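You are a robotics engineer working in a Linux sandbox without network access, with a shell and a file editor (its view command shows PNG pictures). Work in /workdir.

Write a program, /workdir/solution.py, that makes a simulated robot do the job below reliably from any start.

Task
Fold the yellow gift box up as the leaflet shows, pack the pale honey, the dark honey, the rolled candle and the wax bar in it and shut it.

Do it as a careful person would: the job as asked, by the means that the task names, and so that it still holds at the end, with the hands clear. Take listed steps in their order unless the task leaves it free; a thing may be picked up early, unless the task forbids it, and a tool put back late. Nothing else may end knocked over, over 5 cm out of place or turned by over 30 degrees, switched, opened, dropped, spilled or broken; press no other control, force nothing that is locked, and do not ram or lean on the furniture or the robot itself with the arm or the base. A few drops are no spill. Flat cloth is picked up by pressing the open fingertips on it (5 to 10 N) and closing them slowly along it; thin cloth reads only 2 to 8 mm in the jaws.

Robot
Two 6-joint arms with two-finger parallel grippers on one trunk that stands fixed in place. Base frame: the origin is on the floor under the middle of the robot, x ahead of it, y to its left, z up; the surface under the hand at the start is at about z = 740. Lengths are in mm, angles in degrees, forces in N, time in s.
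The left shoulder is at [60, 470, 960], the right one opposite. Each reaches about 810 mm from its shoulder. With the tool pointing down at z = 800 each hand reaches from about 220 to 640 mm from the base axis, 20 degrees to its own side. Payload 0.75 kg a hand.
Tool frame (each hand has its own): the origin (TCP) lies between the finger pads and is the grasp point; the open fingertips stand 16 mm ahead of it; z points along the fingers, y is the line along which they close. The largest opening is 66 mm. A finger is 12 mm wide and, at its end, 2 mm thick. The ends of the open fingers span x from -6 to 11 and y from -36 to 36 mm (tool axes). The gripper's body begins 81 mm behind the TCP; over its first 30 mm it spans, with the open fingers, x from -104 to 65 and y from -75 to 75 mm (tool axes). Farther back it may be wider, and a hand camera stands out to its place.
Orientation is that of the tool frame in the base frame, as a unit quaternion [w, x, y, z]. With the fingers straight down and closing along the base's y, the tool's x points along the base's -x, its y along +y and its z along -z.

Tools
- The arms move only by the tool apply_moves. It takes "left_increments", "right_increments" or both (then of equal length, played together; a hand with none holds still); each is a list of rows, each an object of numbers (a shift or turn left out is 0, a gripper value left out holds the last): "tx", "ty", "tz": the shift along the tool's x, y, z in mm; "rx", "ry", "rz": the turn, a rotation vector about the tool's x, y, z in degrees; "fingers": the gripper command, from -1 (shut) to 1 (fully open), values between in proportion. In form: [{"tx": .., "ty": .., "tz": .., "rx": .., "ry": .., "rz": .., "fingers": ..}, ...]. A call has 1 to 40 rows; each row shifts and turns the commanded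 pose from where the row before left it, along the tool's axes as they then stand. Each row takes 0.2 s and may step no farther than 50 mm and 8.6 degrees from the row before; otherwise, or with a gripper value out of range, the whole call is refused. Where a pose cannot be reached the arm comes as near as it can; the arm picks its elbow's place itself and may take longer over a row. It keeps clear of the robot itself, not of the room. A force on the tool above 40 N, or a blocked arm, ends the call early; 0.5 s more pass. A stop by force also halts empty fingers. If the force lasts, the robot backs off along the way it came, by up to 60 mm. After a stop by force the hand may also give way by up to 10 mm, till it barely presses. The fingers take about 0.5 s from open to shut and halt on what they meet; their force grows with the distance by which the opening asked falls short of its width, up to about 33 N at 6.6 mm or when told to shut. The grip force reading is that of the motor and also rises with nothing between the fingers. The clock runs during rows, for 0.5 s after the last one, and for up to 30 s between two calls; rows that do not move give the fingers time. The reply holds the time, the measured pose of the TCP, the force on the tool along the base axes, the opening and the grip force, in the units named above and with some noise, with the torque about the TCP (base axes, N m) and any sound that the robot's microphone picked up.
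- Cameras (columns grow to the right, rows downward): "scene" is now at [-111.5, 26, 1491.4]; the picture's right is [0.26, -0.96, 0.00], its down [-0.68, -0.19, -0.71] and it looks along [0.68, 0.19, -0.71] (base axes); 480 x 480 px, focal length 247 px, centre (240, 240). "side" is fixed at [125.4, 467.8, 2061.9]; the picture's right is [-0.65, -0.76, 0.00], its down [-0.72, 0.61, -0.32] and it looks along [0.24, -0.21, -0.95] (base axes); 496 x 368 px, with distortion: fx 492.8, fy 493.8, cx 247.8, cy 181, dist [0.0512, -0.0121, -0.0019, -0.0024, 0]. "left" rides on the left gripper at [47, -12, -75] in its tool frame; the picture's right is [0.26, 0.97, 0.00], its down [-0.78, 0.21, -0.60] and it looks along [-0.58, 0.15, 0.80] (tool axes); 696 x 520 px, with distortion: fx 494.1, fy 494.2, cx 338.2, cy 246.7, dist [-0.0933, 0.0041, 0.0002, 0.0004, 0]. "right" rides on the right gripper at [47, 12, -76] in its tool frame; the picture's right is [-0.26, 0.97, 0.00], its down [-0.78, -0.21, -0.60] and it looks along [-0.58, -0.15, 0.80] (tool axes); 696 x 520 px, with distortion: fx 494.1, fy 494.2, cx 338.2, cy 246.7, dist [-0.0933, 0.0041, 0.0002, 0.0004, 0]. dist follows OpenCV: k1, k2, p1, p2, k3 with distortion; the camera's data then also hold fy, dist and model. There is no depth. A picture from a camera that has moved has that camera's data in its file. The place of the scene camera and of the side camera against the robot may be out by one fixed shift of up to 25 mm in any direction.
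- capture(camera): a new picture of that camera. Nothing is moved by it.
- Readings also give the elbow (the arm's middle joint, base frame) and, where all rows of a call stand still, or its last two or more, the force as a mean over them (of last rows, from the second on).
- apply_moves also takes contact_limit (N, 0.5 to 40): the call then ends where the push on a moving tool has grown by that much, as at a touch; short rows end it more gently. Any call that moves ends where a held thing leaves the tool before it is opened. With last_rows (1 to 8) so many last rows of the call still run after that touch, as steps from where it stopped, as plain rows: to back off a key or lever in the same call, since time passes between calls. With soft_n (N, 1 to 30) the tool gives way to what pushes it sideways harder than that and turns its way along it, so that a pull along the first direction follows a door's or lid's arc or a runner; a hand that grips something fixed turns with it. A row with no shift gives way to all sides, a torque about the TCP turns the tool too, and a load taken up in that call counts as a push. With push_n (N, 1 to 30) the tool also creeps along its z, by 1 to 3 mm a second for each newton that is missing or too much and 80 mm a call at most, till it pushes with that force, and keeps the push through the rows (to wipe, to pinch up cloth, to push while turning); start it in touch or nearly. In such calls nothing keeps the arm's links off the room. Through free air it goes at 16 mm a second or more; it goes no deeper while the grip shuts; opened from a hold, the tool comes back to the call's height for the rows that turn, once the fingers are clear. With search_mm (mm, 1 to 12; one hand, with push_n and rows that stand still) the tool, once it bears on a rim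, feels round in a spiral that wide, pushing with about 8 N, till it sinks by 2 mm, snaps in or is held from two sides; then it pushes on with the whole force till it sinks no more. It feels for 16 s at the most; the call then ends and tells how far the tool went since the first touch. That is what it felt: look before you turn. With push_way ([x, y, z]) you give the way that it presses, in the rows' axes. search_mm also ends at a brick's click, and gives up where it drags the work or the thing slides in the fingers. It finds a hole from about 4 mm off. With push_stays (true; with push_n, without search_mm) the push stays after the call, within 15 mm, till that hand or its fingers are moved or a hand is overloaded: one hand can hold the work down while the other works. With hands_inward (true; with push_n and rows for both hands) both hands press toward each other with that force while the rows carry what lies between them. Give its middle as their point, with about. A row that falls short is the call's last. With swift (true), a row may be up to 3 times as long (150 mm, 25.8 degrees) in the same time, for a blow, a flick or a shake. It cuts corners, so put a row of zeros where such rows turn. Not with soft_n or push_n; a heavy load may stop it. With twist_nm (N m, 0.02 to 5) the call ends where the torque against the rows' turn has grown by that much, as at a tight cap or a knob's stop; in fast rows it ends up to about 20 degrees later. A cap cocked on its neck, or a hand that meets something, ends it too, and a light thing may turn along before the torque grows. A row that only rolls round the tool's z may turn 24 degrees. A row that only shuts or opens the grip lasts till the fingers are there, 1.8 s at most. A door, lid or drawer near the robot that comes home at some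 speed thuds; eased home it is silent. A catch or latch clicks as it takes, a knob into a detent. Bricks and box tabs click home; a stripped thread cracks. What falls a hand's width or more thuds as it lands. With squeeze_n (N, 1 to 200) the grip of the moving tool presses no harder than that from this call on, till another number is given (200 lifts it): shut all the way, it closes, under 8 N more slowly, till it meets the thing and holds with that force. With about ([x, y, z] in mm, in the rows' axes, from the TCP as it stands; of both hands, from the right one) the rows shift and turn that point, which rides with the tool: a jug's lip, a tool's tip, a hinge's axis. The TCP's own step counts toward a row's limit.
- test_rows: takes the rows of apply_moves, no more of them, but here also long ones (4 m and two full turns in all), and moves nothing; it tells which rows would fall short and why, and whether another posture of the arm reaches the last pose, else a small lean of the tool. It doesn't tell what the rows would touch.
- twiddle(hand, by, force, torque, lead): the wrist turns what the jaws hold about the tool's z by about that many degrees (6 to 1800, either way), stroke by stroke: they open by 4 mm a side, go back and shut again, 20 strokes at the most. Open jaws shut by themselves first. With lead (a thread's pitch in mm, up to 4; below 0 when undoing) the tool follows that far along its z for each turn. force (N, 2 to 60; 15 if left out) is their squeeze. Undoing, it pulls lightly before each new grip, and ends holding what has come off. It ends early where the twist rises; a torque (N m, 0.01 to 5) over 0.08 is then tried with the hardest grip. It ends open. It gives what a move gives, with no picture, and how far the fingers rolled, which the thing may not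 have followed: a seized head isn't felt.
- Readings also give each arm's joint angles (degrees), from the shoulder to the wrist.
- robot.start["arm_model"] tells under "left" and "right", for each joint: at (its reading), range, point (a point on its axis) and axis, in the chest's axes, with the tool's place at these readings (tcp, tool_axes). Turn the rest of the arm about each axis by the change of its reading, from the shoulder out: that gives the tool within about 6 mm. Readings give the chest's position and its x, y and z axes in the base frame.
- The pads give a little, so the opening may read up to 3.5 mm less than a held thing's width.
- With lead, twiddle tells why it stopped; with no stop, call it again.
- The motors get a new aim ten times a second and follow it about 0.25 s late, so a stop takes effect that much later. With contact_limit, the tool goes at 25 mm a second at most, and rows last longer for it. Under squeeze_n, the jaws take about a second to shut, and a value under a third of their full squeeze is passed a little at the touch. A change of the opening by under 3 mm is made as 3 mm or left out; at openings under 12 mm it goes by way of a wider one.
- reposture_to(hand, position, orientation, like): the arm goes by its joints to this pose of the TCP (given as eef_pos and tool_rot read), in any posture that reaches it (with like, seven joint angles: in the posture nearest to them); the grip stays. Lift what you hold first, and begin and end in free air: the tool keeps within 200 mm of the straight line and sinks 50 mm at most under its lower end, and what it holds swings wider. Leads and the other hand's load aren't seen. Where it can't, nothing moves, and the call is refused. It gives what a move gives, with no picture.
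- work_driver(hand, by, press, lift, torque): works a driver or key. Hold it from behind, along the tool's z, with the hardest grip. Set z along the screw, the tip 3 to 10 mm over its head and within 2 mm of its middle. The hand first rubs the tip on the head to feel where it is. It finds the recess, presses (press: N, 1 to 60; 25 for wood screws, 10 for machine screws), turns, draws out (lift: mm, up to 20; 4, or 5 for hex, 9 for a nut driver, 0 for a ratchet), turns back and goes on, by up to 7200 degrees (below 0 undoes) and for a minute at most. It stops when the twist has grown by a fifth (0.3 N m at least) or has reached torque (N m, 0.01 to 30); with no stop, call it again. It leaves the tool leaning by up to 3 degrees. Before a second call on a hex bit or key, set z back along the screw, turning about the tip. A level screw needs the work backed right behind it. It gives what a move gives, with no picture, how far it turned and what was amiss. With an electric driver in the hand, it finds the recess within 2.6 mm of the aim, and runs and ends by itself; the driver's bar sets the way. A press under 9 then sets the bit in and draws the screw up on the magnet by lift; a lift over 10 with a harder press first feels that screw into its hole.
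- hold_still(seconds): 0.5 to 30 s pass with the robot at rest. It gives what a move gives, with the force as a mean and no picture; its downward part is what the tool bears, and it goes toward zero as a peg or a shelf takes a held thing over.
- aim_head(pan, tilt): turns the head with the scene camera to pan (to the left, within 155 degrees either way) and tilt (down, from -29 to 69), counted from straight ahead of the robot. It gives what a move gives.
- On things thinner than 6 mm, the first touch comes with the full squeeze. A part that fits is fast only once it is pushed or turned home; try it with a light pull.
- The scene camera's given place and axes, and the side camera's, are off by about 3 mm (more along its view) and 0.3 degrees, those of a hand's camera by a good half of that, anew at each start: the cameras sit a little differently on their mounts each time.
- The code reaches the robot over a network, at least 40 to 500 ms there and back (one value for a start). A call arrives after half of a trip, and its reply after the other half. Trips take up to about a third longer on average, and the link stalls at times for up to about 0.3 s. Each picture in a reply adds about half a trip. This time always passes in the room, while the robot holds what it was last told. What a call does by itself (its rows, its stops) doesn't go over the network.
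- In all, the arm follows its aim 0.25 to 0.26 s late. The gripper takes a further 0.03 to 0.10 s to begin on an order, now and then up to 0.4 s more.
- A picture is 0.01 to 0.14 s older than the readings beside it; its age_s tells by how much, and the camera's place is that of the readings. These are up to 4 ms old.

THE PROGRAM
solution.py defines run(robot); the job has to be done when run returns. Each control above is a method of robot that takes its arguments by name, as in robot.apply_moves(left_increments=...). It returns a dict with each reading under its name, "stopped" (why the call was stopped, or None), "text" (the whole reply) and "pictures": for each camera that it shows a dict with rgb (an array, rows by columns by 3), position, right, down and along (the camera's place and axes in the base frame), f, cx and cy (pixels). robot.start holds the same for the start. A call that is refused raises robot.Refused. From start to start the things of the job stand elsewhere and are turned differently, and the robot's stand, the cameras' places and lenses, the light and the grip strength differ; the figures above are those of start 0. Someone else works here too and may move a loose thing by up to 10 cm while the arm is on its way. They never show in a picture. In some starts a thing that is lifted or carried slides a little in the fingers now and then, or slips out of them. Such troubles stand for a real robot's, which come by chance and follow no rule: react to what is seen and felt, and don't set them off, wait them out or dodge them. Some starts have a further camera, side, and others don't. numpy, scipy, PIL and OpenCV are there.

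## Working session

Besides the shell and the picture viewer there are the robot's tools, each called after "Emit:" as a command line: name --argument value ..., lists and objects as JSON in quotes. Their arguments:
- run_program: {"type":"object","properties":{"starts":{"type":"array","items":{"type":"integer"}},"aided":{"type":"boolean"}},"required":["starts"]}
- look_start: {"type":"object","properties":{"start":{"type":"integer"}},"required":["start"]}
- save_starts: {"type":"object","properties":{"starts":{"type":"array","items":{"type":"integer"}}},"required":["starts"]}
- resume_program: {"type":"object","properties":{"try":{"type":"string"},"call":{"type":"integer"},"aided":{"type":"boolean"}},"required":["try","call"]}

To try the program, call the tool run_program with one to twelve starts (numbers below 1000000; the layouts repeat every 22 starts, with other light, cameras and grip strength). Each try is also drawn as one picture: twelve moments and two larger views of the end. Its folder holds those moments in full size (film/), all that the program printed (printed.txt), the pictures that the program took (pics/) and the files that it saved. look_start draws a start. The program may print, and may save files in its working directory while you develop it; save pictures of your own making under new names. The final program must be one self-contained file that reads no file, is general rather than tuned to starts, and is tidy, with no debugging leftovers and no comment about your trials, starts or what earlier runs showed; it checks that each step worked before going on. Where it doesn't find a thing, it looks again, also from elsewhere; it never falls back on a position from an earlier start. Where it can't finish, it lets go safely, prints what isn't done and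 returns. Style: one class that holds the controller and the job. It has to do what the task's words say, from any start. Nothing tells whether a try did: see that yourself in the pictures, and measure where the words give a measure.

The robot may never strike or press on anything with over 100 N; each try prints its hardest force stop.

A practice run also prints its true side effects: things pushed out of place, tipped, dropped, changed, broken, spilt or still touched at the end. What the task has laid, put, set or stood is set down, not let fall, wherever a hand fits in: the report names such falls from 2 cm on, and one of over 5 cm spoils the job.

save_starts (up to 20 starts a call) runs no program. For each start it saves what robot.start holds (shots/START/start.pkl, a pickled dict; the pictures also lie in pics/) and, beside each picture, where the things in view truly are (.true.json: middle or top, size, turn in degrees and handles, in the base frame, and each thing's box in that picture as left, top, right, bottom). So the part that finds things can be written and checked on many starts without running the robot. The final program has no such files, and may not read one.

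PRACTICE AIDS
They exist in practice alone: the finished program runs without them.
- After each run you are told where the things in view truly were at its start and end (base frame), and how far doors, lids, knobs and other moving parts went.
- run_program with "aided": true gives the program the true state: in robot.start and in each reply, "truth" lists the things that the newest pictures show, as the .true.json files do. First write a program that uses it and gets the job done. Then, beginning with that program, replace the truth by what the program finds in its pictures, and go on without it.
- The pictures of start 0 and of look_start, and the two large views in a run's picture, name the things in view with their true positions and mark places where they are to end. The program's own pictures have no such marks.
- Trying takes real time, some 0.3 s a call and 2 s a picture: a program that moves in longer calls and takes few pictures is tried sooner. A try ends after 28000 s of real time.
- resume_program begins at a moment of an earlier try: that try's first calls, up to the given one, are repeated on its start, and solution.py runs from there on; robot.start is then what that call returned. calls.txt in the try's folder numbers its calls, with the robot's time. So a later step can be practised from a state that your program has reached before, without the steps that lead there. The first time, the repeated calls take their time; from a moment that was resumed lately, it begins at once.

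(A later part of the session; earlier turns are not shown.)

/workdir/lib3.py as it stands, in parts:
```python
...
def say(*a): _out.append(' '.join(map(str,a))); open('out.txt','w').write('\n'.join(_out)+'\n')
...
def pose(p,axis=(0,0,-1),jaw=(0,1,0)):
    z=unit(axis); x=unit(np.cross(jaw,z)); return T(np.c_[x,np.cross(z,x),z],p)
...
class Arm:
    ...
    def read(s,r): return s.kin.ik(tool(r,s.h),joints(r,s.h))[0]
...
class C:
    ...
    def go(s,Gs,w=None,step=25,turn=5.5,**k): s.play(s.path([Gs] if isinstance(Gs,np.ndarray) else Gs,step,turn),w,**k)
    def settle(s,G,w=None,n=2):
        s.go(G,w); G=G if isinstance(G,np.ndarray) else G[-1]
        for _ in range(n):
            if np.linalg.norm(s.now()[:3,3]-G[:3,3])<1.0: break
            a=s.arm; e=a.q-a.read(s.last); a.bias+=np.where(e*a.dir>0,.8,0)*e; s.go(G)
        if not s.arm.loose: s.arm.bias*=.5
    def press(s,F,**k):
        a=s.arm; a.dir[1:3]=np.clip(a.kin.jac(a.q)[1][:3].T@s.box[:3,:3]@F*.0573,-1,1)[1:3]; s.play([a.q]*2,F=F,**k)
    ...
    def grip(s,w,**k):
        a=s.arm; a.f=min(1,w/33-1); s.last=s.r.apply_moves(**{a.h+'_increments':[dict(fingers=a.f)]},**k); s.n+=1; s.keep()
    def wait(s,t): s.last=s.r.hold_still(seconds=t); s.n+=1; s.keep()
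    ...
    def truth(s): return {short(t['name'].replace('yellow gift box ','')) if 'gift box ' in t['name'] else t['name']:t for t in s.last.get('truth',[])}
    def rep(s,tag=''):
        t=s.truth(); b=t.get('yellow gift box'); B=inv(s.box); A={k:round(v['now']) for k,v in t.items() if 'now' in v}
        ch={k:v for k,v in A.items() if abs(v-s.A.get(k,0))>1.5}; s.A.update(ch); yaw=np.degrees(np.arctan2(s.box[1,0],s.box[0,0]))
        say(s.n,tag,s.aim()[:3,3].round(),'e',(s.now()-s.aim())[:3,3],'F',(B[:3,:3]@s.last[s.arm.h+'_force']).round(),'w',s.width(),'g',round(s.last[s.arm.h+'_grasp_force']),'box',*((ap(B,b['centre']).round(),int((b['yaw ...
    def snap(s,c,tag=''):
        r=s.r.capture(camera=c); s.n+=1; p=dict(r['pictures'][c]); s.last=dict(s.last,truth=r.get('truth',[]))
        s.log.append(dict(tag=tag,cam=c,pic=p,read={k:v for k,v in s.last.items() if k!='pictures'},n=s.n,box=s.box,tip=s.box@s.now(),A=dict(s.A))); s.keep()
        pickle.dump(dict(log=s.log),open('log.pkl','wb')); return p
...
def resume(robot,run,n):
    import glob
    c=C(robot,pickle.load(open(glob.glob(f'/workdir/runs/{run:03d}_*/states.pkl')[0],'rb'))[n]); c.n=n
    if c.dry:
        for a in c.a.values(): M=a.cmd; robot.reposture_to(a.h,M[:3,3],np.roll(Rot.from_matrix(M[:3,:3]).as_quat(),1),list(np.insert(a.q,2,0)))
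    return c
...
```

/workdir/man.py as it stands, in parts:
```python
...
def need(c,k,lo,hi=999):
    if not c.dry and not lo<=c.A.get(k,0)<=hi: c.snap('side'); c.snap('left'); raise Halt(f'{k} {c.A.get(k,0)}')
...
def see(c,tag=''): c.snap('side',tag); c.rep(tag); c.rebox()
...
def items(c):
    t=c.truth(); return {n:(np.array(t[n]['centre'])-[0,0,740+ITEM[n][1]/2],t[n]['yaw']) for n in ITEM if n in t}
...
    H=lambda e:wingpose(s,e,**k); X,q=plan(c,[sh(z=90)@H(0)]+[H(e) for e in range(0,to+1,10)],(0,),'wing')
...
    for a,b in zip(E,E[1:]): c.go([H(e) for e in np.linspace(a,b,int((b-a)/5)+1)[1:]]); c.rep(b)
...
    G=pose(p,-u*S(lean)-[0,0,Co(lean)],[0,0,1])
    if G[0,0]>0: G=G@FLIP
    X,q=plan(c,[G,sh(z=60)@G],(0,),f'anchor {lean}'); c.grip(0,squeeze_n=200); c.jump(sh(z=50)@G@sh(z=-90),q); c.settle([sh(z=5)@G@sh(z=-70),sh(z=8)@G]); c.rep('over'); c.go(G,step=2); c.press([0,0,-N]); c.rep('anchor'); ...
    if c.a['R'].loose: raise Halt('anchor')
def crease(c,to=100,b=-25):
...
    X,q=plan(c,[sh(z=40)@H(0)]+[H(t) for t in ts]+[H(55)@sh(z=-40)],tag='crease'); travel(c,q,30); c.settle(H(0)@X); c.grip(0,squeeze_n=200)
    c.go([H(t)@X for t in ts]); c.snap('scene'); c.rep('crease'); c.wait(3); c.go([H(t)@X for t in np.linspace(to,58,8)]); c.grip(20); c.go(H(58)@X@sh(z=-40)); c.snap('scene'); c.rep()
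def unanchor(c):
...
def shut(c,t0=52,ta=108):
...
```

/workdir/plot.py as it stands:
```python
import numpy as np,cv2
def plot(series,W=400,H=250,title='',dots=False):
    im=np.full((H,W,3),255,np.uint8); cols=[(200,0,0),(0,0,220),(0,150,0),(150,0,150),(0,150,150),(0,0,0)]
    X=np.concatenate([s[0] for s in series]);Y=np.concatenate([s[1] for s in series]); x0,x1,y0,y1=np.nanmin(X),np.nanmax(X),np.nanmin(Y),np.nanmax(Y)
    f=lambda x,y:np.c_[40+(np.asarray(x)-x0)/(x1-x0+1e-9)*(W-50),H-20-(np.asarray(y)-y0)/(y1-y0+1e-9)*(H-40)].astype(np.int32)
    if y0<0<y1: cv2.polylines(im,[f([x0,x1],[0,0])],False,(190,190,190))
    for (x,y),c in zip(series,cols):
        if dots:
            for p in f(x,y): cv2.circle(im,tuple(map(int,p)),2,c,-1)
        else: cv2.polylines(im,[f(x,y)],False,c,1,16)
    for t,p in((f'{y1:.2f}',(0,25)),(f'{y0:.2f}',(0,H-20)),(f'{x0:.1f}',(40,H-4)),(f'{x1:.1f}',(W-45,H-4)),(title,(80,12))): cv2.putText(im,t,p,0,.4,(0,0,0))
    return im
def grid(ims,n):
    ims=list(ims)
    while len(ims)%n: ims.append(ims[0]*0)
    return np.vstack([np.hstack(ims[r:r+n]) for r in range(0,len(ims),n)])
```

```bash
cd /workdir && cat man.py && cat mk.sh && cat full.txt && cat pr.sh p2.sh show.py
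```

```text
class Halt(Exception): pass
def run(robot):
    try: job(robot)
    except Halt as e: say('HALT',e)
def S(a): return np.sin(np.radians(a))
def Co(a): return np.cos(np.radians(a))
I4=np.eye(4)
def need(c,k,lo,hi=999):
    if not c.dry and not lo<=c.A.get(k,0)<=hi: c.snap('side'); c.snap('left'); raise Halt(f'{k} {c.A.get(k,0)}')
def plan(c,Gs,flips=(0,1),tag=''):
    m,f,qs=c.best(Gs,flips); say('best',tag,round(m),f,qs[0].round())
    if m<2: say(qs.min(0).round(),qs.max(0).round()); raise Halt('margin')
    return (FLIP if f else I4),qs[0]
def column(c,q,top):
    """postures straight up from q, the wrist kept within its range"""
    a=c.arm; G=a.tip(q); dz=max(1,top+740-G[2,3]); qs=[]
    for z in np.linspace(0,dz,int(dz/22)+2): q=a.solve(sh(z=z)@G,q)[0]; qs.append(np.r_[q[:4],np.clip(q[4],-95,112),q[5]])
    return qs
def travel(c,q,w=None,top=255):
    """over the box to the posture q"""
    a=c.arm; other=q[4]*a.q[4]<0 or a.loose; top+=45*other; down=column(c,q,top)[::-1]
    c.play(column(c,a.q,top),w)
    if other: c.jump(inv(c.box)@a.tip(down[0]),down[0])
    else: c.swing(down[0])
    c.play(down)
    if not c.dry and np.abs(a.read(c.last)-q).max()>5: raise Halt(f'off {a.read(c.last)-q}')
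def see(c,tag=''): c.snap('side',tag); c.rep(tag); c.rebox()
def steer(c,goal,F=18):
    a,b=np.array([66,136,2.8]),np.array([110,97,2.8]); G=pose((a+b)/2,jaw=a-b); w=np.linalg.norm(a-b)-2; D=inv(c.box)@goal
    path=[lerp(I4,D,t)@G for t in np.linspace(0,1,7)]; X,q=plan(c,[sh(z=60)@G]+path); path=[P@X for P in path]
    c.swing(q,w); c.settle(sh(z=6)@path[0]); c.go(path[0],step=2); c.press([0,0,-F]); c.rep('press'); c.slip=np.zeros(3); c.corr=np.zeros(3)
    for P in path[1:]: c.go(P,step=8,turn=2,F=[0,0,-F])
    c.go([sh(z=6)@path[-1],sh(z=60)@path[-1]],step=10); c.box=goal; see(c,'steered')
def script(c,P,K,**k):
    for a,b in zip(K,K[1:]): ks=dense([a,b],6); c.go([P(*u) for u in ks[1:]],np.abs(ks[:,-1])*(max(abs(a[-1]),abs(b[-1]))>3),turn=4,late=True,**k); c.rep(b)
WPATH=[(0,48,0),(20,42,0),(40,33,0),(60,22,0),(80,8,-1),(100,-5,-2),(120,-15,-2),(137,-20,-2),(154,-24,-2)]
def wallpose(n,th,e,dz=0,sg=52):
    sx=1 if n[1]=='b' else -1; s=1 if n[0]=='l' else -1
    return sh(z=dz)@panel(n,{n[1]+'w':th,n:e})@pose([98*sx,122*s,1.4],[-Co(sg)*sx,-s*S(sg),0],[0,0,1])
def wall(c,n,mid):
    sx=1 if n[1]=='b' else -1; s=1 if n[0]=='l' else -1
    for k in range(5):
        r=c.A.get(n,0) if not c.dry else 27*k
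        if r>21: break
        pry(c,n)
    need(c,n,21); D=inv(c.box)@mid; path=[wallpose(n,*p) for p in WPATH[:-2]]+[sh(z=3*(0<t<1))@lerp(I4,D,t)@wallpose(n,*WPATH[-2]) for t in np.linspace(0,1,7 if sx>0 else 1)]+[D@wallpose(n,*WPATH[-1])]
    X,q=plan(c,[sh(0,22*s,40)@wallpose(n,0,48)]+path+[D@wallpose(n,92,0)],(int(sx<0),)); H=lambda *a:wallpose(n,*a)@X; pre=H(0,48)
    travel(c,q,56,110); c.settle([sh(0,22*s,-1)@pre,sh(0,11*s,-1)@pre,sh(z=-1)@pre]);  c.go([pre]*5,[56,0],squeeze_n=200); c.rep('grip')
    c.go([G@X for G in path],turn=3,step=15); c.box=mid
    c.wait(4); c.rep('held')
    c.go([H(120,-10,-1),H(92,0)],turn=3); c.rep('back'); c.go([H(92,0)]*2,30); c.go(H(92,0)@sh(z=-60)); see(c,'off')
def earpose(sx,s,B,al,be,ph,w):
    """B: pinning fingertip (u from the wall, v from the ear's hinge); al, be: lean outward and away from the wall; ph: roll"""
    U,V=np.array([-sx,0,0.]),np.array([0,s,0.]); up=unit(U*np.tan(np.radians(be))+V*np.tan(np.radians(al))+[0,0,1])
    j=-U*Co(ph)-V*S(ph); j[2]=-(j@up)/up[2]; j=unit(j); G=pose(np.array([56.5*sx,90*s,2.8])+U*B[0]+V*B[1]+j*w/2,-up,j)
    return sh(z=5.2*abs(G[2,0])+2*max(j[2],0))@G
def dense(K,n=4): K=np.array(K,float); return np.array([np.interp(np.arange(0,len(K)-1+1e-6,1/n),range(len(K)),K[:,i]) for i in range(K.shape[1])]).T
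def carry(c,goal,over=0,Y=-35):
    a=c.A.get('fw',80); H=lambda th:panel('fw',dict(fw=th))@pose([-56.5-20,Y,1.4],[1,0,0],[0,0,1]); D=inv(c.box)@goal
    path=[lerp(I4,D,t)@H(a) for t in np.linspace(0,1,5)]; X,q=plan(c,[H(a)@sh(z=-80)]+path+([D@H(over)] if over else []))
    travel(c,q,30); c.settle(H(a)@X); c.go([H(a)@X]*3,0,squeeze_n=200); c.go([sh(z=1)@P@X for P in path],step=12,turn=3); c.box=goal; c.rep('carried')
    if over: c.go(sh(z=-1)@H(over)@X,turn=3); c.rep('over'); c.wait(4); a=84
    c.go(H(a)@X,turn=3); c.go([H(a)@X]*2,30); c.go(H(a)@X@sh(z=-80)); see(c,'carry')
def ear(c,n,B=(46,36),K=[(36,2,0,66),(33,16,15,28),(22,22,50,28),(2,18,60,66)],N=13):
    sx=1 if n[1]=='b' else -1; s=1 if n[0]=='l' else -1; B=(42,41) if sx<0 else (44,38.5); K=[(36,-2,4,66),(36,2,12,27),(33,16,30,26),(22,22,50,28),(2,18,60,66)] if sx<0 else [(46,-3,5,66),(46,0,12,27),(42,22,36,24),(26,28,54,32),(8,27,60,66)]; ks=dense(K,8); Gs=[earpose(sx,s,B,*k) for k in ks]; F=[0,0,-N]
    X,q=plan(c,[Gs[0]@sh(z=-80)]+Gs[::2],(int(s<0),),tag=n); Gs=[G@X for G in Gs]
    travel(c,q,66); c.settle([Gs[0]@sh(z=-40),sh(z=6)@Gs[0]]); c.go(Gs[0],step=2); c.press(F); c.slip=np.zeros(3); c.corr=np.zeros(3); c.rep('press')
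    m=4
    for i in range(1,len(ks),m):
        c.bear(Gs[i:i+m],F,ks[i-1:i+m,3],squeeze_n=20)
        if c.v:
            c.rep(ks[i+m-1].round())
    c.wait(3); c.rep('top'); ws=np.linspace(66,25,7)
    c.bear([earpose(sx,s,B,*K[-1][:3],w)@X for w in ws[1:]],[0,0,-N*.7],ws); P=c.aim(); c.go([sh(z=5)@P,sh(z=100)@P]); see(c,n); need(c,n,65)
def sidepose(s,Y,z,lam,w=0,X0=-8,sg=22):
    """(Y,z): the tip of the outer finger (w>0) or of the inner one (w<0); lam: lean outward"""
    return T(Rx(-s*lam),[X0,s*Y,z])@pose([0,-s*w/2,5.2*S(sg)],[S(sg),0,-Co(sg)])
def flap(ow,wt,t,d):
    u=lambda a:np.array([Co(a),S(a)]); return np.array([93.3,1.4])+63*u(ow)+6.9*u(ow+wt)+d*u(t)
def rock(c,s,goal,roll=92):
    a=88; O=sh(-9*(88-c.A.get('fw',80))/17); H=lambda th:panel('fw',dict(fw=th))@pose([-56.5-20,-20*s,1.4],[Co(25),s*S(25),0],[0,0,-s]); D=inv(c.box)@goal
    R=lambda r:about([-58.2,0,0],[0,-1,0],np.interp(r,[40,90],[0,22]))@about([0,93.3*s,1.4],[-s,0,0],r)@H(90); rs=np.linspace(0,roll,13)
    path=[lerp(I4,D,t)@H(a+(90-a)*t) for t in np.linspace(0,1,5)]; X,q=plan(c,[O@H(a)@sh(z=-80)]+path+[D@R(r) for r in rs],(0,))
    travel(c,q,40); c.settle(O@H(a)); c.go([lerp(O,I4,t)@H(a) for t in(.3,.6,1,1,1)],[40,10,0],squeeze_n=200); c.go([sh(z=1)@P for P in path],step=12,turn=3); c.box=goal; c.rep('carried')
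    c.go([R(r) for r in rs],turn=4); c.wait(2); c.snap('scene'); c.rep('roll'); c.go([R(r) for r in rs[::-1]],turn=6); c.rep('back')
    c.go([H(88)]*3,30); c.go(H(88)@sh(z=-80)); see(c,'rock')
def side(c,s,d=45):
    k='l' if s>0 else 'r'; P=lambda *a:sidepose(s,*a); ow=c.A.get(k+'ow',0) if not c.dry else 42; t0=ow+c.A.get(k+'wt',0)+c.A.get(k+'iw',0)
    path=[P(*flap(o,w,t,d),90-t) for o,w,t in dense([(ow,c.A.get(k+'wt',0),t0),(70,8,86),(83,21,117),(88,44,149)],4)]
    X,q=plan(c,[path[0]@sh(z=-60)]+path+[P(60,60,l) for l in range(-60,25,10)]+[P(90,20,0)],(0,),'side')
    travel(c,q,32); c.settle(path[0]); c.go([path[0]]*3,0,squeeze_n=200); c.rep('grip')
    for i in range(1,13,4): c.go(path[i:i+4],turn=4); c.rep(i)
    c.snap('scene')
def flow(c,P,K,**k):
    qs=[]; ws=[]; q0=c.arm.q
    for u in dense(K,5)[1:]:
        p=c.path([P(*u)],25,6); qs+=p; ws+=[abs(u[-1])]*len(p); c.arm.q=p[-1]
    c.arm.q=q0; c.play(qs,[ws[0]]+ws,late=True,**k); c.rep(K[-1])
def tuckin(c,s):
    P=lambda *a:sidepose(s,*a); K=[(53,90,-59,3),(52,87,-57,6),(51,83,-53,14),(49,79,-48,20),(48,74,-43,24)]
    c.go([P(*k) for k in K],[0,0,0,14,20,24]); c.rep('open')
    flow(c,P,[K[-1],(48,69,-20,26),(48,68,15,26),(48,68,15,0)]); flow(c,P,[(48,68,15,0),(48,68,-28,0),(48,68,-28,-64),(48,67,12,-64)])
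    script(c,P,[(48,67,12,-64),(44,65,10,-45),(38,54,4,-43),(36,44,0,-39)]); c.box=c.box@sh(y=-20*s)
    script(c,P,[(56,44,0,-39),(68,33,0,-27),(66,18,0,-29),(74,18,2,-22),(80,20,6,-15),(85,21,6,-9),(88,21,0,-4),(90,20,0,0)],squeeze_n=200)
    for l in(11,16,21):
        c.go(P(90-l*.3,18,-l),turn=2); c.rep(l)
        if 'click' in c.last['text']: break
    script(c,P,[(90-l*.3,18,-l,0),(70,24,0,-40),(70,90,0,-40)]); see(c,'tucked')
def click(c,s,N=15):
    P=lambda z:sidepose(s,88,z,0); c.settle(P(76),0); c.go(P(67),step=2); c.press([0,0,-N]); c.snap('side'); c.rep('press'); c.go([P(72),P(100)]); see(c,'click')
def pry(c,n,N=23,to=47,sq=6.5,back=8.5,l0=-2,H=3):
    """one fingertip pins the wall, the other bites the ear's edge and lifts it"""
    sx=1 if n[1]=='b' else -1; s=1 if n[0]=='l' else -1; w=52.7+back; w1=back+52.7*Co(c.A.get(n,0))
    P=lambda z,l,u:about([0,s*(88-back),z],[s,0,0],l)@pose([85*sx,s*(90-back+u/2),z])
    X,q=plan(c,[P(70,0,66)]+[P(2,l,61) for l in range(0,to,5)],(0,)); travel(c,q,66,110 if c.A.get('bw',0)<20 else 200); c.settle(P(8,l0,66)); c.go(P(2.8,l0,66),step=2); c.press([0,0,-N]); tr=[]
    def do(K,w,N=N,H=H):
        c.go([P(2.5,l,u) for l,u in K],w,F=[0,-s*H,-N],squeeze_n=sq); f=c.box[:3,:3].T@c.last['left_force']; G=c.now(); u=c.width(); A,B=ap(G,[[0,s*u/2,0],[0,-s*u/2,0]])
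        tr.append(f"{c.truth().get(n,{}).get('now',0):.0f} w{u} g{c.last['left_grasp_force']:.0f} F{f.round()} A{s*A[1]:.0f},{A[2]:.1f} B{s*B[1]:.0f},{B[2]:.1f} |")
    do([(l0,u) for u in np.interp(range(1,7),[0,3],[66,w1])],46,N,2); do([(l,w1-l*l/400) for l in np.r_[0,np.linspace(2,to,13)]],46,N+3); do([(l,w+3-l*l/300) for l in np.linspace(to,16,8)],64,N-8,0)
    c.go([P(2.6,14,65),P(5,14,66),P(12,14,66),P(30,12,66),P(80,0,66)],66,squeeze_n=200); say(n,*tr); see(c,n)
def seat(c,s,a=39):
    """takes the back ear and turns the back wall upright with it"""
    n='lbe' if s>0 else 'rbe'; H=lambda th,e:panel(n,{'bw':th,n:e})@pose([56.5+44,s*121,1.4],[-Co(a),-s*S(a),0],[0,0,-s]); th,e=(c.A['bw'],c.A[n]) if not c.dry else (72,78)
    X,q=plan(c,[H(th,e)@sh(z=-50),H(th,e),H(92,90)],(0,)); travel(c,q,34); c.settle(H(th,e)); c.go([H(th,e)]*3,0,squeeze_n=200); c.rep('ear')
    c.go([H(92,90),sh(z=-1)@H(93,90)],step=5,turn=3); c.rep('down'); c.go(H(89,88)); c.go([c.aim()]*2,30); c.go(c.aim()@sh(z=-60)); see(c,'seat')
TABLE=sh(z=740)
ITEM={'pale honey':(40,39,20,(25,-43),3,36),'dark honey':(40,39,20,(25,9),3,36),'rolled candle':(32,34,17,(-9,-17),4,25),'wax bar':(26,20,6,(3,46),0,27)}
def hold(n,p,psi,sg): return T(Rz(psi),p)@pose([ITEM[n][4],0,ITEM[n][2]],[S(sg),0,-Co(sg)])
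def items(c):
    t=c.truth(); return {n:(np.array(t[n]['centre'])-[0,0,740+ITEM[n][1]/2],t[n]['yaw']) for n in ITEM if n in t}
def room(G,others):
    P=ap(G,np.vstack(list(parts(66).values()))); P=P[P[:,2]<70]
    return min([30]+[np.maximum(np.hypot(*(P-p)[:,:2].T)-(25 if n=='wax bar' else ITEM[n][0]/2),P[:,2]-p[2]-ITEM[n][1]).min() for n,(p,_) in others.items()])
def grasp(c,h,n,p,yaws,sgs,others):
    a=c.a[h]; az=np.degrees(np.arctan2(p[1]-a.kin.o[1],p[0]-60)); out=[(-99,None,None,0)]
    for psi in (az+np.arange(-45,46,15) if yaws is None else yaws):
        for sg in sgs:
            G=hold(n,p,psi,sg); qs=[a.kin.ik(TABLE@sh(z=z)@G@inv(TIP),np.zeros(6),(1,))[0] for z in(0,80)]
            m=min(min(q[2]-22,(q-a.kin.rng[:,0]).min(),(a.kin.rng[:,1]-q).min(),q[4]-5) for q in qs)
            if m>0: out.append((min(m,2*room(G,others),25)-.1*sg-.02*abs((psi-az+180)%360-180),G,qs[0]-a.off,sg))
    return max(out,key=lambda o:o[0])
def pick(c,n,G,q):
    travel(c,q,66,130); c.settle(G); c.grip(0,squeeze_n=15); c.rep('pick'); c.go(sh(z=70)@G)
def put(c,n,G):
    c.settle(sh(z=6)@G); c.go(G,step=3); c.rep('put'); c.grip(c.width()+8); c.go(sh(z=80)@G)
def pack(c,names=ITEM):
    box=c.box
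    for n in names:
        c.box=TABLE; c.snap('side'); c.snap('scene'); c.it.update(items(c)); p,yaw=c.it.pop(n); wax=n=='wax bar'; sg=ITEM[n][5]
        m,G,q,_=grasp(c,'L',n,p,[yaw,yaw+180] if wax else None,[sg],c.it); say('best',n,m)
        if m<0:
            c.h='R'; home=c.arm.q; m,G,q,s1=grasp(c,'R',n,p,yaw+np.arange(4)*90 if wax else None,range(10,46,5),c.it); pick(c,n,G,q)
            p=np.array([380,60,0.]); H=hold(n,p,55,s1); c.go(sh(z=78)@H); put(c,n,H); c.swing(home); c.h='L'
            c.snap('side'); p,yaw=(p,-40) if c.dry else items(c)[n]; m,G,q,_=grasp(c,'L',n,p,[yaw,yaw+180] if wax else None,[sg],c.it); say('best',n,m)
        pick(c,n,G,q); c.box=box; H=hold(n,[*ITEM[n][3],2.8],0,sg); out=sh(-20,-200-H[1,3],75)@H
        c.swing(c.arm.solve(box@out,c.arm.q)[0]); c.go([sh(-10,0,75)@H,sh(z=45)@H]); put(c,n,H); c.snap('left'); c.go([sh(-20,0,80)@H,out]); see(c,n); box=c.box
        say({k:ap(inv(box)@TABLE,v[0]).round() for k,v in items(c).items() if k not in c.it})
def wingpose(s,e,h=48,deep=11,lean=18,lid=0):
    n='llw' if s>0 else 'rlw'; return panel(n,{'bw':89.3,'lid':lid,n:e})@pose([223.6-.355*h-deep,s*(82+h),1.4],[-Co(lean),-s*S(lean),0],[0,0,-s])
def wing(c,s,to=164,**k):
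    H=lambda e:wingpose(s,e,**k); X,q=plan(c,[sh(z=90)@H(0)]+[H(e) for e in range(0,to+1,10)],(0,),'wing')
    travel(c,q,30); c.settle(H(0)); c.grip(0,squeeze_n=200); c.snap('scene'); c.rep('grip'); E=[0,to]
    for a,b in zip(E,E[1:]): c.go([H(e) for e in np.linspace(a,b,int((b-a)/5)+1)[1:]]); c.rep(b)
    c.wait(3); c.go([H(e) for e in np.linspace(to,92,12)]); c.rep('back'); c.grip(20); c.go(sh(z=100)@H(92)); c.snap('scene'); c.rep(); c.rebox()
def anchor(c,lean=75,N=12):
    c.play(column(c,c.arm.q,255)); c.h='R'; p=np.array([-5,-79,68.]); u=ap(inv(c.box),c.arm.kin.o)-p; u[2]=0; u=unit(u)
    G=pose(p,-u*S(lean)-[0,0,Co(lean)],[0,0,1])
    if G[0,0]>0: G=G@FLIP
    X,q=plan(c,[G,sh(z=60)@G],(0,),f'anchor {lean}'); c.grip(0,squeeze_n=200); c.jump(sh(z=50)@G@sh(z=-90),q); c.settle([sh(z=5)@G@sh(z=-70),sh(z=8)@G]); c.rep('over'); c.go(G,step=2); c.press([0,0,-N]); c.rep('anchor'); c.h='L'; see(c)
    if c.a['R'].loose: raise Halt('anchor')
def crease(c,to=100,b=-25):
    H=lambda t:panel('tuck',dict(bw=89.3,tuck=t))@pose([229.2+44,0,1.4],[-Co(b),-S(b),0],[0,0,1]); ts=np.linspace(0,to,21)
    X,q=plan(c,[sh(z=40)@H(0)]+[H(t) for t in ts]+[H(55)@sh(z=-40)],tag='crease'); travel(c,q,30); c.settle(H(0)@X); c.grip(0,squeeze_n=200)
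    c.go([H(t)@X for t in ts]); c.snap('scene'); c.rep('crease'); c.wait(3); c.go([H(t)@X for t in np.linspace(to,58,8)]); c.grip(20); c.go(H(58)@X@sh(z=-40)); c.snap('scene'); c.rep()
def unanchor(c):
    c.h='R'; G=c.now(); c.arm.bias*=0; c.go([G,sh(z=10)@G,sh(z=10)@G@sh(z=-70),sh(z=60)@G@sh(z=-120)]); c.h='L'; see(c)
def vee(ph,ta,a=42,b=38,gap=0):
    A=dict(bw=89.3,lid=ph,tuck=ta); p=ap(panel('lid',A),[229.2-a,0,-gap]); q=ap(panel('tuck',A),[229.2+b,0,0]); j=unit(p-q); w=min(66,np.linalg.norm(p-q))
    return pose(q+j*w/2,[j[2],0,-j[0]],j),w
def shut(c,t0=52,ta=108):
    K=[(0,t0-12,5,38,30,0),(0,t0,10,38,30,0),(12,70,25,38,15,0),(16,90,38,38,4,0),(18,ta,42,38,0,0),(35,ta,42,38,-1,4),(55,ta,42,38,-1,9),(66,ta,42,38,-1,12)]
    P=lambda k:(sh(k[5])@vee(*k[:5])[0],vee(*k[:5])[1]); X,q=plan(c,[P(k)[0] for k in dense(K)],tag='shut'); travel(c,q,P(K[0])[1]); c.settle(P(K[0])[0]@X)
    for a,b in zip(K,K[1:]):
        ps=[P(k) for k in dense([a,b],7)]; c.go([p[0]@X for p in ps[1:]],[p[1] for p in ps],late=True); c.rep(b[:2])
        if b[0]==66: c.snap('scene')
        if b[0]==55: need(c,'lid',40)
    c.box=c.box@sh(12); G,w=vee(66,ta); l0=np.degrees(np.arctan2(G[0,2],-G[2,2]))
    Q=lambda ph,l,w:T(Ry(-l),ap(panel('lid',dict(bw=89.3,lid=ph)),[229.2-42,0,0]))@pose([-w/2,0,0],jaw=[1,0,0])@X
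    script(c,Q,[(66,l0,w),(70,l0-8,66),(82,-2,66),(89,-8,66)]); c.press([0,0,-10]); c.snap('scene'); c.rep('press'); c.go(sh(z=100)@c.aim()); c.snap('scene'); c.snap('left'); c.wait(10); see(c)
cd /workdir; cat lib3.py man.py - > solution.py; python3 dry.py $1 && sed 's/  */ /g' /tmp/dry/out.txt | grep -E "^(jump|unreach|CLR|best)" | head -${2:-12}
W=T(Rz(-10),[415,390,740])
def job(robot):
    c=start0(robot); c.jump(c.aim())
    steer(c,T(Rz(30),[385,340,740])); wall(c,'lbe',W); need(c,'bw',80); wall(c,'lfe',c.box); need(c,'fw',80); carry(c,W)
    for n in('rfe','lfe','rbe','lbe'): ear(c,n)
    for s in(-1,1): rock(c,s,W)
    seat(c,1); side(c,1); tuckin(c,1)
d=$(ls -d /workdir/runs/* | tail -1); echo $d; cat $d/out.txt | sed 's/  */ /g' | cut -c1-${1:-230}
/workdir/pr.sh 300 | sed -E 's/\[[^]]*\] e \[[^]]*\] //; s/\.([] ])/\1/g' | grep -v -E "^best|press|^sq|^try"
import sys,glob,pickle,cv2,numpy as np
from plot import grid
run=sorted(glob.glob('runs/*'))[-1] if len(sys.argv)<2 or sys.argv[1]=='-' else glob.glob(f'runs/{sys.argv[1]}*')[0]
n=int(sys.argv[2]) if len(sys.argv)>2 else 4
L=pickle.load(open(run+'/log.pkl','rb'))['log']
if len(sys.argv)>3: L=[L[i] for i in eval(sys.argv[3])]
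W=int(sys.argv[4]) if len(sys.argv)>4 else 348; H=W*3//4; ims=[]
for l in L:
    im=l['pic']['rgb'][...,::-1]
    if l['cam'] in('left','right'): im=im[::-1,::-1]
    if l['cam']=='side': im=im[90:330,90:410]
    if l['cam']=='scene': im=im[150:345,100:360]
    im=cv2.resize(im,(W,H),interpolation=cv2.INTER_AREA if im.shape[1]>W else cv2.INTER_CUBIC).copy(); cv2.putText(im,f"{l['n']} {l['tag']}",(3,14),0,.5,(255,0,255),2); ims.append(im)
cv2.imwrite('v/a.png',grid(ims,n))
```

```bash
cd /workdir && python3 - <<'E'
s=open('man.py').read()
s=s.replace("def anchor(c,lean=75,N=12):","def anchor(c,lean=70,N=16):")
s=s.replace("c.go(G,step=2); c.press([0,0,-N]); c.rep('anchor'); c.h='L'; see(c)","""c.go(G,step=2); c.rep('down')
    for k in range(5):
        c.press([0,0,-N-6*k]); c.rep('anchor')
        if c.last['right_force'][2]>14: break
    c.h='L'; see(c)""")
open('man.py','w').write(s)
E
./mk.sh <<'E'
def job(robot):
    c=resume(robot,91,427); anchor(c); wing(c,-1); need(c,'rlw',87); wing(c,1); crease(c,b=25); unanchor(c); shut(c,c.A.get('tuck',0) if not c.dry else 52)
E
```

```text
dry ok 80
best anchor 70 10 0 [ 69. 60. 67. -3. -18. 90.]
best wing 32 0 [ 55. 24. 72. -15. 92. 121.]
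best wing 38 0 [ 5. 17. 83. 17. 86. -110.]
best crease 21 0 [18. 12. 87. 25. 84. 81.]
best shut 11 1 [ 29. 40. 58. 2. 113. 96.]
```

Emit:
resume_program --try "091_start0" --call 428 --aided true

```text
start 0: the program ran to its end; ended at 1150 s after 73 calls; force stops 0; side effects: none; picture: runs/094_start0/film.png
truly, at the start (base frame, mm): yellow gift box middle [401.0, 294.0, 741.0], turned -104.0 degrees; pale honey middle [479.0, -148.0, 767.0], turned 146.0 degrees; yellow gift box inside top [405.0, 293.0, 743.0], turned -104.0 degrees; dark honey middle [413.0, -103.0, 767.0], turned 146.0 degrees; rolled candle middle [536.0, -65.0, 765.0], turned 146.0 degrees; wax bar middle [469.0, -20.0, 758.0], turned -124.0 degrees; yellow gift box right outer wall middle [370.0, 173.0, 741.0], turned to -0.0 degrees (shut 90.0, open 0.0); yellow gift box right front ear middle [288.0, 204.0, 741.0], turned to -0.0 degrees (shut 90.0, open 0.0); honey gift fittings board middle [474.0, -84.0, 744.0], turned 146.0 degrees; yellow gift box right wall top middle [361.0, 139.0, 741.0], turned to 0.0 degrees (shut 90.0, open 0.0); yellow gift box front wall middle [316.0, 316.0, 741.0], turned to 0.0 degrees (shut 90.0, open 0.0); yellow gift box right back ear middle [456.0, 161.0, 741.0], turned to 0.0 degrees (shut 90.0, open 0.0); yellow gift box right inner wall middle [353.0, 106.0, 741.0], turned to 0.0 degrees (shut 90.0, open 0.0); yellow gift box back wall middle [486.0, 272.0, 741.0], turned to -0.0 degrees (shut 90.0, open 0.0); yellow gift box left front ear middle [345.0, 427.0, 741.0], turned to -0.0 degrees (shut 90.0, open 0.0); yellow gift box left outer wall middle [432.0, 415.0, 741.0], turned to -0.0 degrees (shut 90.0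, open 0.0)
truly, at the end (base frame, mm): yellow gift box middle [354.0, 283.0, 741.0], turned -108.0 degrees; yellow gift box lid middle [354.0, 283.0, 807.0], turned to 85.7 degrees (shut 90.0, open 0.0); yellow gift box tuck flap middle [303.0, 300.0, 782.0], turned to 93.7 degrees (shut 90.0, open 0.0); yellow gift box right wall top middle [327.0, 197.0, 805.0], turned to 88.3 degrees (shut 90.0, open 0.0); yellow gift box left wall top middle [381.0, 369.0, 805.0], turned to 80.4 degrees (shut 90.0, open 0.0); yellow gift box front wall middle [300.0, 301.0, 773.0], turned to 89.3 degrees (shut 90.0, open 0.0); yellow gift box right lid wing middle [328.0, 207.0, 784.0], turned to 92.7 degrees (shut 90.0, open 0.0); yellow gift box right outer wall middle [326.0, 194.0, 773.0], turned to 89.6 degrees (shut 90.0, open 0.0); yellow gift box back wall middle [407.0, 266.0, 773.0], turned to 91.2 degrees (shut 90.0, open 0.0); yellow gift box right inner wall middle [328.0, 201.0, 774.0], turned to 91.0 degrees (shut 90.0, open 0.0); yellow gift box left inner wall middle [380.0, 366.0, 775.0], turned to 98.9 degrees (shut 90.0, open 0.0); yellow gift box left outer wall middle [382.0, 372.0, 773.0], turned to 89.6 degrees (shut 90.0, open 0.0); honey gift fittings board middle [474.0, -84.0, 744.0], turned 146.0 degrees
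truly, parts that move: yellow gift box right outer wall turns from 90 (shut) to 0 (open) degrees: -0 at the start, -0 to 90.5 on the way, 89.6 at the end; yellow gift box right front ear turns from 90 (shut) to 0 (open) degrees: -0 at the start, -0 to 90.2 on the way, 89.5 at the end; yellow gift box right wall top turns from 90 (shut) to 0 (open) degrees: 0 at the start, 0 to 88.3 on the way, 88.3 at the end; yellow gift box front wall turns from 90 (shut) to 0 (open) degrees: 0 at the start, 0 to 89.5 on the way, 89.3 at the end; yellow gift box right back ear turns from 90 (shut) to 0 (open) degrees: 0 at the start, 0 to 0 on the way, 0 at the end; yellow gift box right inner wall turns from 90 (shut) to 0 (open) degrees: 0 at the start, 0 to 93.7 on the way, 91 at the end; yellow gift box back wall turns from 90 (shut) to 0 (open) degrees: -0 at the start, -0 to 91.2 on the way, 91.2 at the end; yellow gift box left front ear turns from 90 (shut) to 0 (open) degrees: -0 at the start, -0 to -0 on the way, -0 at the end
```

```bash
cd /workdir && ./pr.sh 150
```

```text
/workdir/runs/094_start0
best anchor 70 10 0 [ 69. 60. 67. -3. -18. 90.]
433 over [ -5. -79. 76.] e [0.8 1.4 0.7] F [-0. 14. -6.] w 0.0 g 25 box [-0. 0. 1.] 0 0 
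434 down [ -5. -79. 68.] e [ 0.3 1.4 -0. ] F [ 0. -10. 4.] w 0.0 g 25 box [-0. 0. 1.] 0 0 
435 anchor [ -5. -79. 68.] e [ 0.7 0.8 -1.3] F [-0. 11. 10.] w 0.0 g 25 box [-0. 0. 2.] 0 0 
436 anchor [ -5. -79. 68.] e [ 0.6 0. -1.3] F [ 0. 15. 16.] w 0.0 g 24 box [-0. 0. 3.] 0 1 riw=93
437 [-59. -1. 255.] e [1.5 0.6 0.3] F [ 1. -0. -5.] w 29.9 g 0 box [-0. 0. 3.] 0 1 
best wing 32 0 [ 55. 24. 72. -15. 92. 121.]
443 grip [ 58. -130. 140.] e [ 0.1 0.5 -0.9] F [-5. 2. 2.] w 1.8 g 33 box [ 0. -1. 2.] 0 0 
444 164 [ 45. -36. 141.] e [ 0.5 -5.6 0.9] F [-8. -6. 0.] w 2.3 g 33 box [-1. -1. 1.] -1 0 rlw=159 lid=-5 tuck=-31
446 back [ 10. -80. 141.] e [4. 4.4 5.5] F [-7. 8. 8.] w 2.0 g 33 box [-15. -3. 2.] 8 0 rlw=98 tuck=1 lid=-2
449 [ 10. -80. 241.] e [ 0.3 -0.8 0.4] F [ 1. -0. -4.] w 20.0 g 0 box [-15. -3. 1.] 8 0 rlw=93
best wing 37 0 [ 2. 9. 94. 17. 81. -106.]
457 grip [ 58. 130. 140.] e [ 0.2 -0.4 -0.4] F [ 2. 0. -0.] w 1.8 g 33 box [-0. 0. 1.] 0 0 
458 164 [ 45. 36. 141.] e [0.9 1.2 0.4] F [-6. 6. 2.] w 2.3 g 33 box [-0. 0. 2.] 0 0 llw=159 tuck=-32
460 back [ 10. 80. 141.] e [ 0.7 -1. 0.9] F [ 6. -2. 0.] w 1.8 g 33 box [3. 1. 2.] -1 0 rwt=88 riw=91 llw=94 lid=1 tuck=1
463 [ 10. 80. 241.] e [-0.1 0.2 -0.8] F [ 1. -2. -5.] w 19.8 g 0 box [3. 1. 2.] -1 0 
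best crease 14 0 [17. 8. 93. 25. 80. 86.]
470 crease [ 15. -0. 167.] e [-0.3 1.4 0. ] F [-2. 3. 7.] w 2.0 g 33 box [0. 0. 2.] 0 0 tuck=98
475 [ -9. 17. 217.] e [-0.7 1.3 -1.2] F [ 6. -0. -2.] w 19.8 g 0 box [0. 0. 1.] 0 0 tuck=56
477 [ -9. 17. 217.] e [-1.1 1.1 -0.7] F [ 5. 1. -1.] w 19.8 g 0 box [-0. -1. 1.] 0 0 
best shut 16 0 [ 28. 35. 67. 6. 107. -78.]
483 (0, 56) [ 57. 0. 181.] e [-0.3 -0.6 -0.8] F [12. -2. 0.] w 65.5 g 0 box [-0. 0. 1.] 0 0 
484 (12, 70) [ 28. 0. 165.] e [ 1.3 -0.3 1.4] F [11. -3. 1.] w 65.5 g 0 box [-0. 0. 1.] 0 0 tuck=69 lid=9
485 (16, 90) [ 17. 0. 148.] e [-1.2 -0.5 0.8] F [2. 1. 6.] w 59.8 g 0 box [-0. 0. 1.] 0 0 tuck=88 lid=14
486 (18, 108) [ 16. -0. 139.] e [ 0.5 -0.4 3.8] F [ 8. -1. 2.] w 48.8 g 1 box [-0. 0. 1.] 0 0 tuck=105
487 (35, 108) [ -1. 0. 123.] e [ 0.3 -0.4 3.8] F [ 7. -1. 2.] w 48.8 g 1 box [-0. 0. 1.] 0 0 tuck=112 lid=28
488 (55, 108) [-12. 0. 98.] e [ 0.3 -0.7 2.3] F [ 5. -2. 2.] w 49.0 g 1 box [-0. 0. 1.] 0 0 tuck=121 lid=46
489 (66, 108) [-14. -0. 83.] e [-1.3 -1.1 1.3] F [-1. -1. 9.] w 49.1 g 2 box [ 1. -1. 1.] 0 0 tuck=123 lid=59
491 (70, np.float64(17.543567453382348), 66) [-37. -0. 80.] e [ 3. -1.1 2.4] F [-4. 2. 3.] w 66.1 g 0 box [-11. -1. 1.] 0 0 tuck=105
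492 (82, -2, 66) [-42. -0. 77.] e [ 1.7 -1.3 1.9] F [-6. 1. 4.] w 66.1 g 0 box [-11. -1. 1.] 0 0 lid=76 tuck=101
493 (89, -8, 66) [-43. 0. 72.] e [ 1. -1.1 1. ] F [-7. 1. 3.] w 65.9 g 0 box [-11. -1. 1.] 0 0 lid=86 tuck=94
495 press [-43. 0. 72.] e [ 1.1 -1.2 1. ] F [ 1. -0. 6.] w 65.9 g 0 box [-11. -1. 1.] 0 0 
500 [-43. 0. 172.] e [1.4 0.4 1.3] F [ 0. 0. -5.] w 66.1 g 0 box [-11. -1. 1.] 0 0 
```

View /workdir/runs/094_start0/film.png

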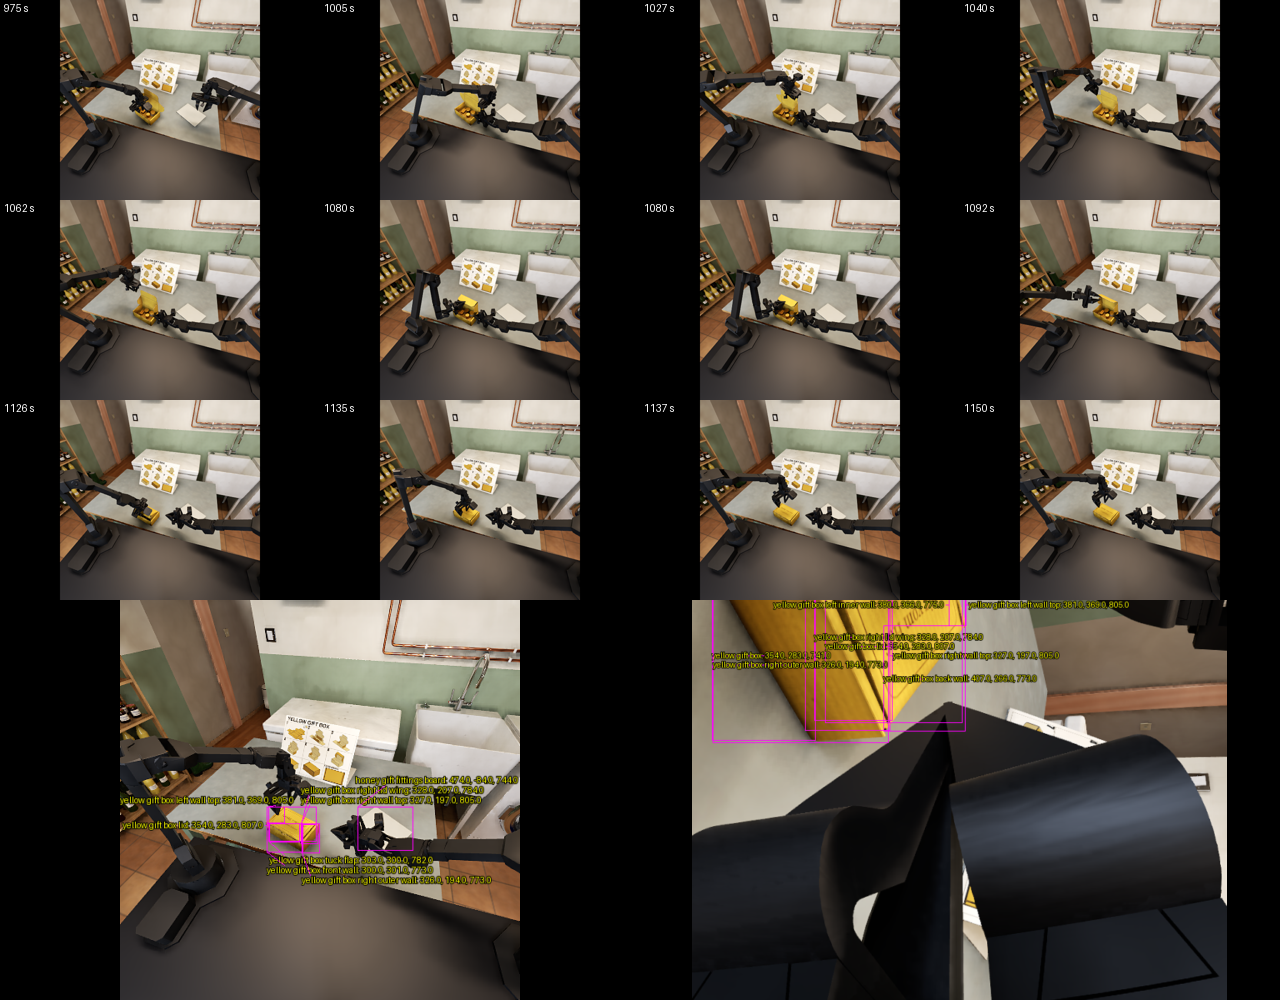

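```bash
cd /workdir && tail -3 runs/094_start0/calls.txt | cut -c1-150; ./mk.sh <<'E'
def job(robot):
    c=resume(robot,94,500); c.grip(0,squeeze_n=200)
    P=lambda X,Y,z:pose([X,Y,z],jaw=[1,0,0])
    c.settle(P(-45,0,78)); 
    for z in(70,68,66,65):
        c.go(P(-45,0,z),step=2); c.rep(z)
    for N in(8,14,20):
        c.press([0,0,-N]); c.rep(N); say(c.truth().get('lid',{}).get('now'))
    c.go(P(-45,0,90)); see(c); say(c.truth().get('lid',{}).get('now'))
    c.settle(P(0,87,78)); c.go(P(0,87,66),step=2)
    for N in(8,14,20):
        c.press([0,0,-N]); c.rep(N); say(c.truth().get('lwt',{}).get('now'))
    c.go(P(0,87,150)); c.grip(66); c.wait(20); see(c); say({k:v['now'] for k,v in c.truth().items() if 'now' in v}); c.go(P(0,0,170)); c.snap('left'); c.snap('scene')
E
```

```text
499 1137.8 s capture
500 1148.9 s hold_still
501 1149.3 s capture
dry ok 27
```

Emit:
resume_program --try "094_start0" --call 501 --aided true

```text
start 0: the program ran to its end; ended at 1203 s after 27 calls; force stops 0; side effects: none; picture: runs/095_start0/film.png
truly, at the start (base frame, mm): yellow gift box middle [401.0, 294.0, 741.0], turned -104.0 degrees; pale honey middle [479.0, -148.0, 767.0], turned 146.0 degrees; yellow gift box inside top [405.0, 293.0, 743.0], turned -104.0 degrees; dark honey middle [413.0, -103.0, 767.0], turned 146.0 degrees; rolled candle middle [536.0, -65.0, 765.0], turned 146.0 degrees; wax bar middle [469.0, -20.0, 758.0], turned -124.0 degrees; yellow gift box right outer wall middle [370.0, 173.0, 741.0], turned to -0.0 degrees (shut 90.0, open 0.0); yellow gift box right front ear middle [288.0, 204.0, 741.0], turned to -0.0 degrees (shut 90.0, open 0.0); honey gift fittings board middle [474.0, -84.0, 744.0], turned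 146.0 degrees; yellow gift box right wall top middle [361.0, 139.0, 741.0], turned to 0.0 degrees (shut 90.0, open 0.0); yellow gift box front wall middle [316.0, 316.0, 741.0], turned to 0.0 degrees (shut 90.0, open 0.0); yellow gift box right back ear middle [456.0, 161.0, 741.0], turned to 0.0 degrees (shut 90.0, open 0.0); yellow gift box right inner wall middle [353.0, 106.0, 741.0], turned to 0.0 degrees (shut 90.0, open 0.0); yellow gift box back wall middle [486.0, 272.0, 741.0], turned to -0.0 degrees (shut 90.0, open 0.0); yellow gift box left front ear middle [345.0, 427.0, 741.0], turned to -0.0 degrees (shut 90.0, open 0.0); yellow gift box left outer wall middle [432.0, 415.0, 741.0], turned to -0.0 degrees (shut 90.0, open 0.0)
truly, at the end (base frame, mm): yellow gift box middle [353.0, 284.0, 741.0], turned -107.0 degrees; yellow gift box lid middle [354.0, 284.0, 802.0], turned to 91.2 degrees (shut 90.0, open 0.0); yellow gift box right wall top middle [326.0, 198.0, 805.0], turned to 88.3 degrees (shut 90.0, open 0.0); yellow gift box left wall top middle [381.0, 370.0, 805.0], turned to 86.5 degrees (shut 90.0, open 0.0); yellow gift box back wall middle [407.0, 267.0, 773.0], turned to 91.1 degrees (shut 90.0, open 0.0); yellow gift box tuck flap middle [302.0, 300.0, 772.0], turned to 88.4 degrees (shut 90.0, open 0.0); yellow gift box front wall middle [299.0, 301.0, 773.0], turned to 89.2 degrees (shut 90.0, open 0.0); yellow gift box right lid wing middle [330.0, 206.0, 779.0], turned to 92.7 degrees (shut 90.0, open 0.0); yellow gift box right inner wall middle [328.0, 201.0, 774.0], turned to 91.0 degrees (shut 90.0, open 0.0); yellow gift box right outer wall middle [325.0, 194.0, 773.0], turned to 89.6 degrees (shut 90.0, open 0.0); yellow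 gift box left inner wall middle [379.0, 366.0, 774.0], turned to 92.8 degrees (shut 90.0, open 0.0); yellow gift box right front ear middle [296.0, 207.0, 772.0], turned to 89.5 degrees (shut 90.0, open 0.0); honey gift fittings board middle [474.0, -84.0, 744.0], turned 146.0 degrees
truly, parts that move: yellow gift box right outer wall turns from 90 (shut) to 0 (open) degrees: -0 at the start, -0 to 90.5 on the way, 89.6 at the end; yellow gift box right front ear turns from 90 (shut) to 0 (open) degrees: -0 at the start, -0 to 90.2 on the way, 89.5 at the end; yellow gift box right wall top turns from 90 (shut) to 0 (open) degrees: 0 at the start, 0 to 88.3 on the way, 88.3 at the end; yellow gift box front wall turns from 90 (shut) to 0 (open) degrees: 0 at the start, 0 to 89.5 on the way, 89.2 at the end; yellow gift box right back ear turns from 90 (shut) to 0 (open) degrees: 0 at the start, 0 to 0 on the way, 0 at the end; yellow gift box right inner wall turns from 90 (shut) to 0 (open) degrees: 0 at the start, 0 to 93.7 on the way, 91 at the end; yellow gift box back wall turns from 90 (shut) to 0 (open) degrees: -0 at the start, -0 to 91.2 on the way, 91.1 at the end; yellow gift box left front ear turns from 90 (shut) to 0 (open) degrees: -0 at the start, -0 to -0 on the way, -0 at the end
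```

```bash
cd /workdir && ./pr.sh 250; python3 show.py - 3 "[-3,-2,-1]" 450
```

```text
/workdir/runs/095_start0
505 70 [-45. -0. 70.] e [-0.4 0. -1.2] F [ 1. -1. 5.] w 0.0 g 26 box [0. 0. 1.] 0 0 tuck=92
506 68 [-45. -0. 68.] e [-0.6 0.1 -1.4] F [-8. 2. 2.] w 0.0 g 26 box [0. 0. 1.] 0 0 lid=88
507 66 [-45. -0. 66.] e [-0.6 0.1 -1.3] F [-3. 1. 4.] w 0.0 g 26 box [0. 0. 1.] 0 0 tuck=90 lid=90
508 65 [-45. 0. 65.] e [ 0.4 -0.6 -0.5] F [ 6. -2. -1.] w 0.0 g 26 box [0. 0. 1.] 0 0 
509 8 [-45. 0. 65.] e [ 0.3 -0.7 -0.7] F [ 2. -1. 4.] w 0.0 g 26 box [0. 0. 1.] 0 0 
89.8
510 14 [-45. 0. 65.] e [-0.7 -0.6 -1.8] F [ 3. -1. 5.] w 0.0 g 26 box [0. 0. 1.] 0 0 
90.4
511 20 [-45. 0. 65.] e [-1.4 -0.4 -3.4] F [ 1. -0. 5.] w 0.0 g 26 box [0. 0. 1.] 0 0 tuck=88
91.2
513 [-45. 0. 90.] e [ 1.2 -0.5 -0.7] F [-1. 1. -6.] w 0.0 g 26 box [0. 0. 1.] 0 0 
91.2
518 8 [ 0. 87. 66.] e [-0.5 -0.5 0.9] F [-6. -1. 11.] w 0.0 g 25 box [ 0. -0. 1.] 0 0 
80.4
519 14 [ 0. 87. 66.] e [-0.5 -0.9 0.9] F [-1. -1. 12.] w 0.0 g 26 box [ 0. -0. 1.] 0 0 
80.6
520 20 [ 0. 87. 66.] e [-0.4 -1.1 0. ] F [-0. -0. 14.] w 0.0 g 26 box [ 0. -0. 1.] 0 0 lwt=87 liw=93
87.0
524 [ -0. 87. 150.] e [ 0.3 -0.6 1.6] F [ 4. -1. -4.] w 66.1 g 0 box [-1. 0. 1.] 1 0 
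{'liw': 92.8, 'lid': 91.2, 'rwt': 88.3, 'bw': 91.1, 'tuck': 88.4, 'fw': 89.2, 'row': 89.6, 'rlw': 92.7, 'riw': 91.0, 'rfe': 89.5}
```

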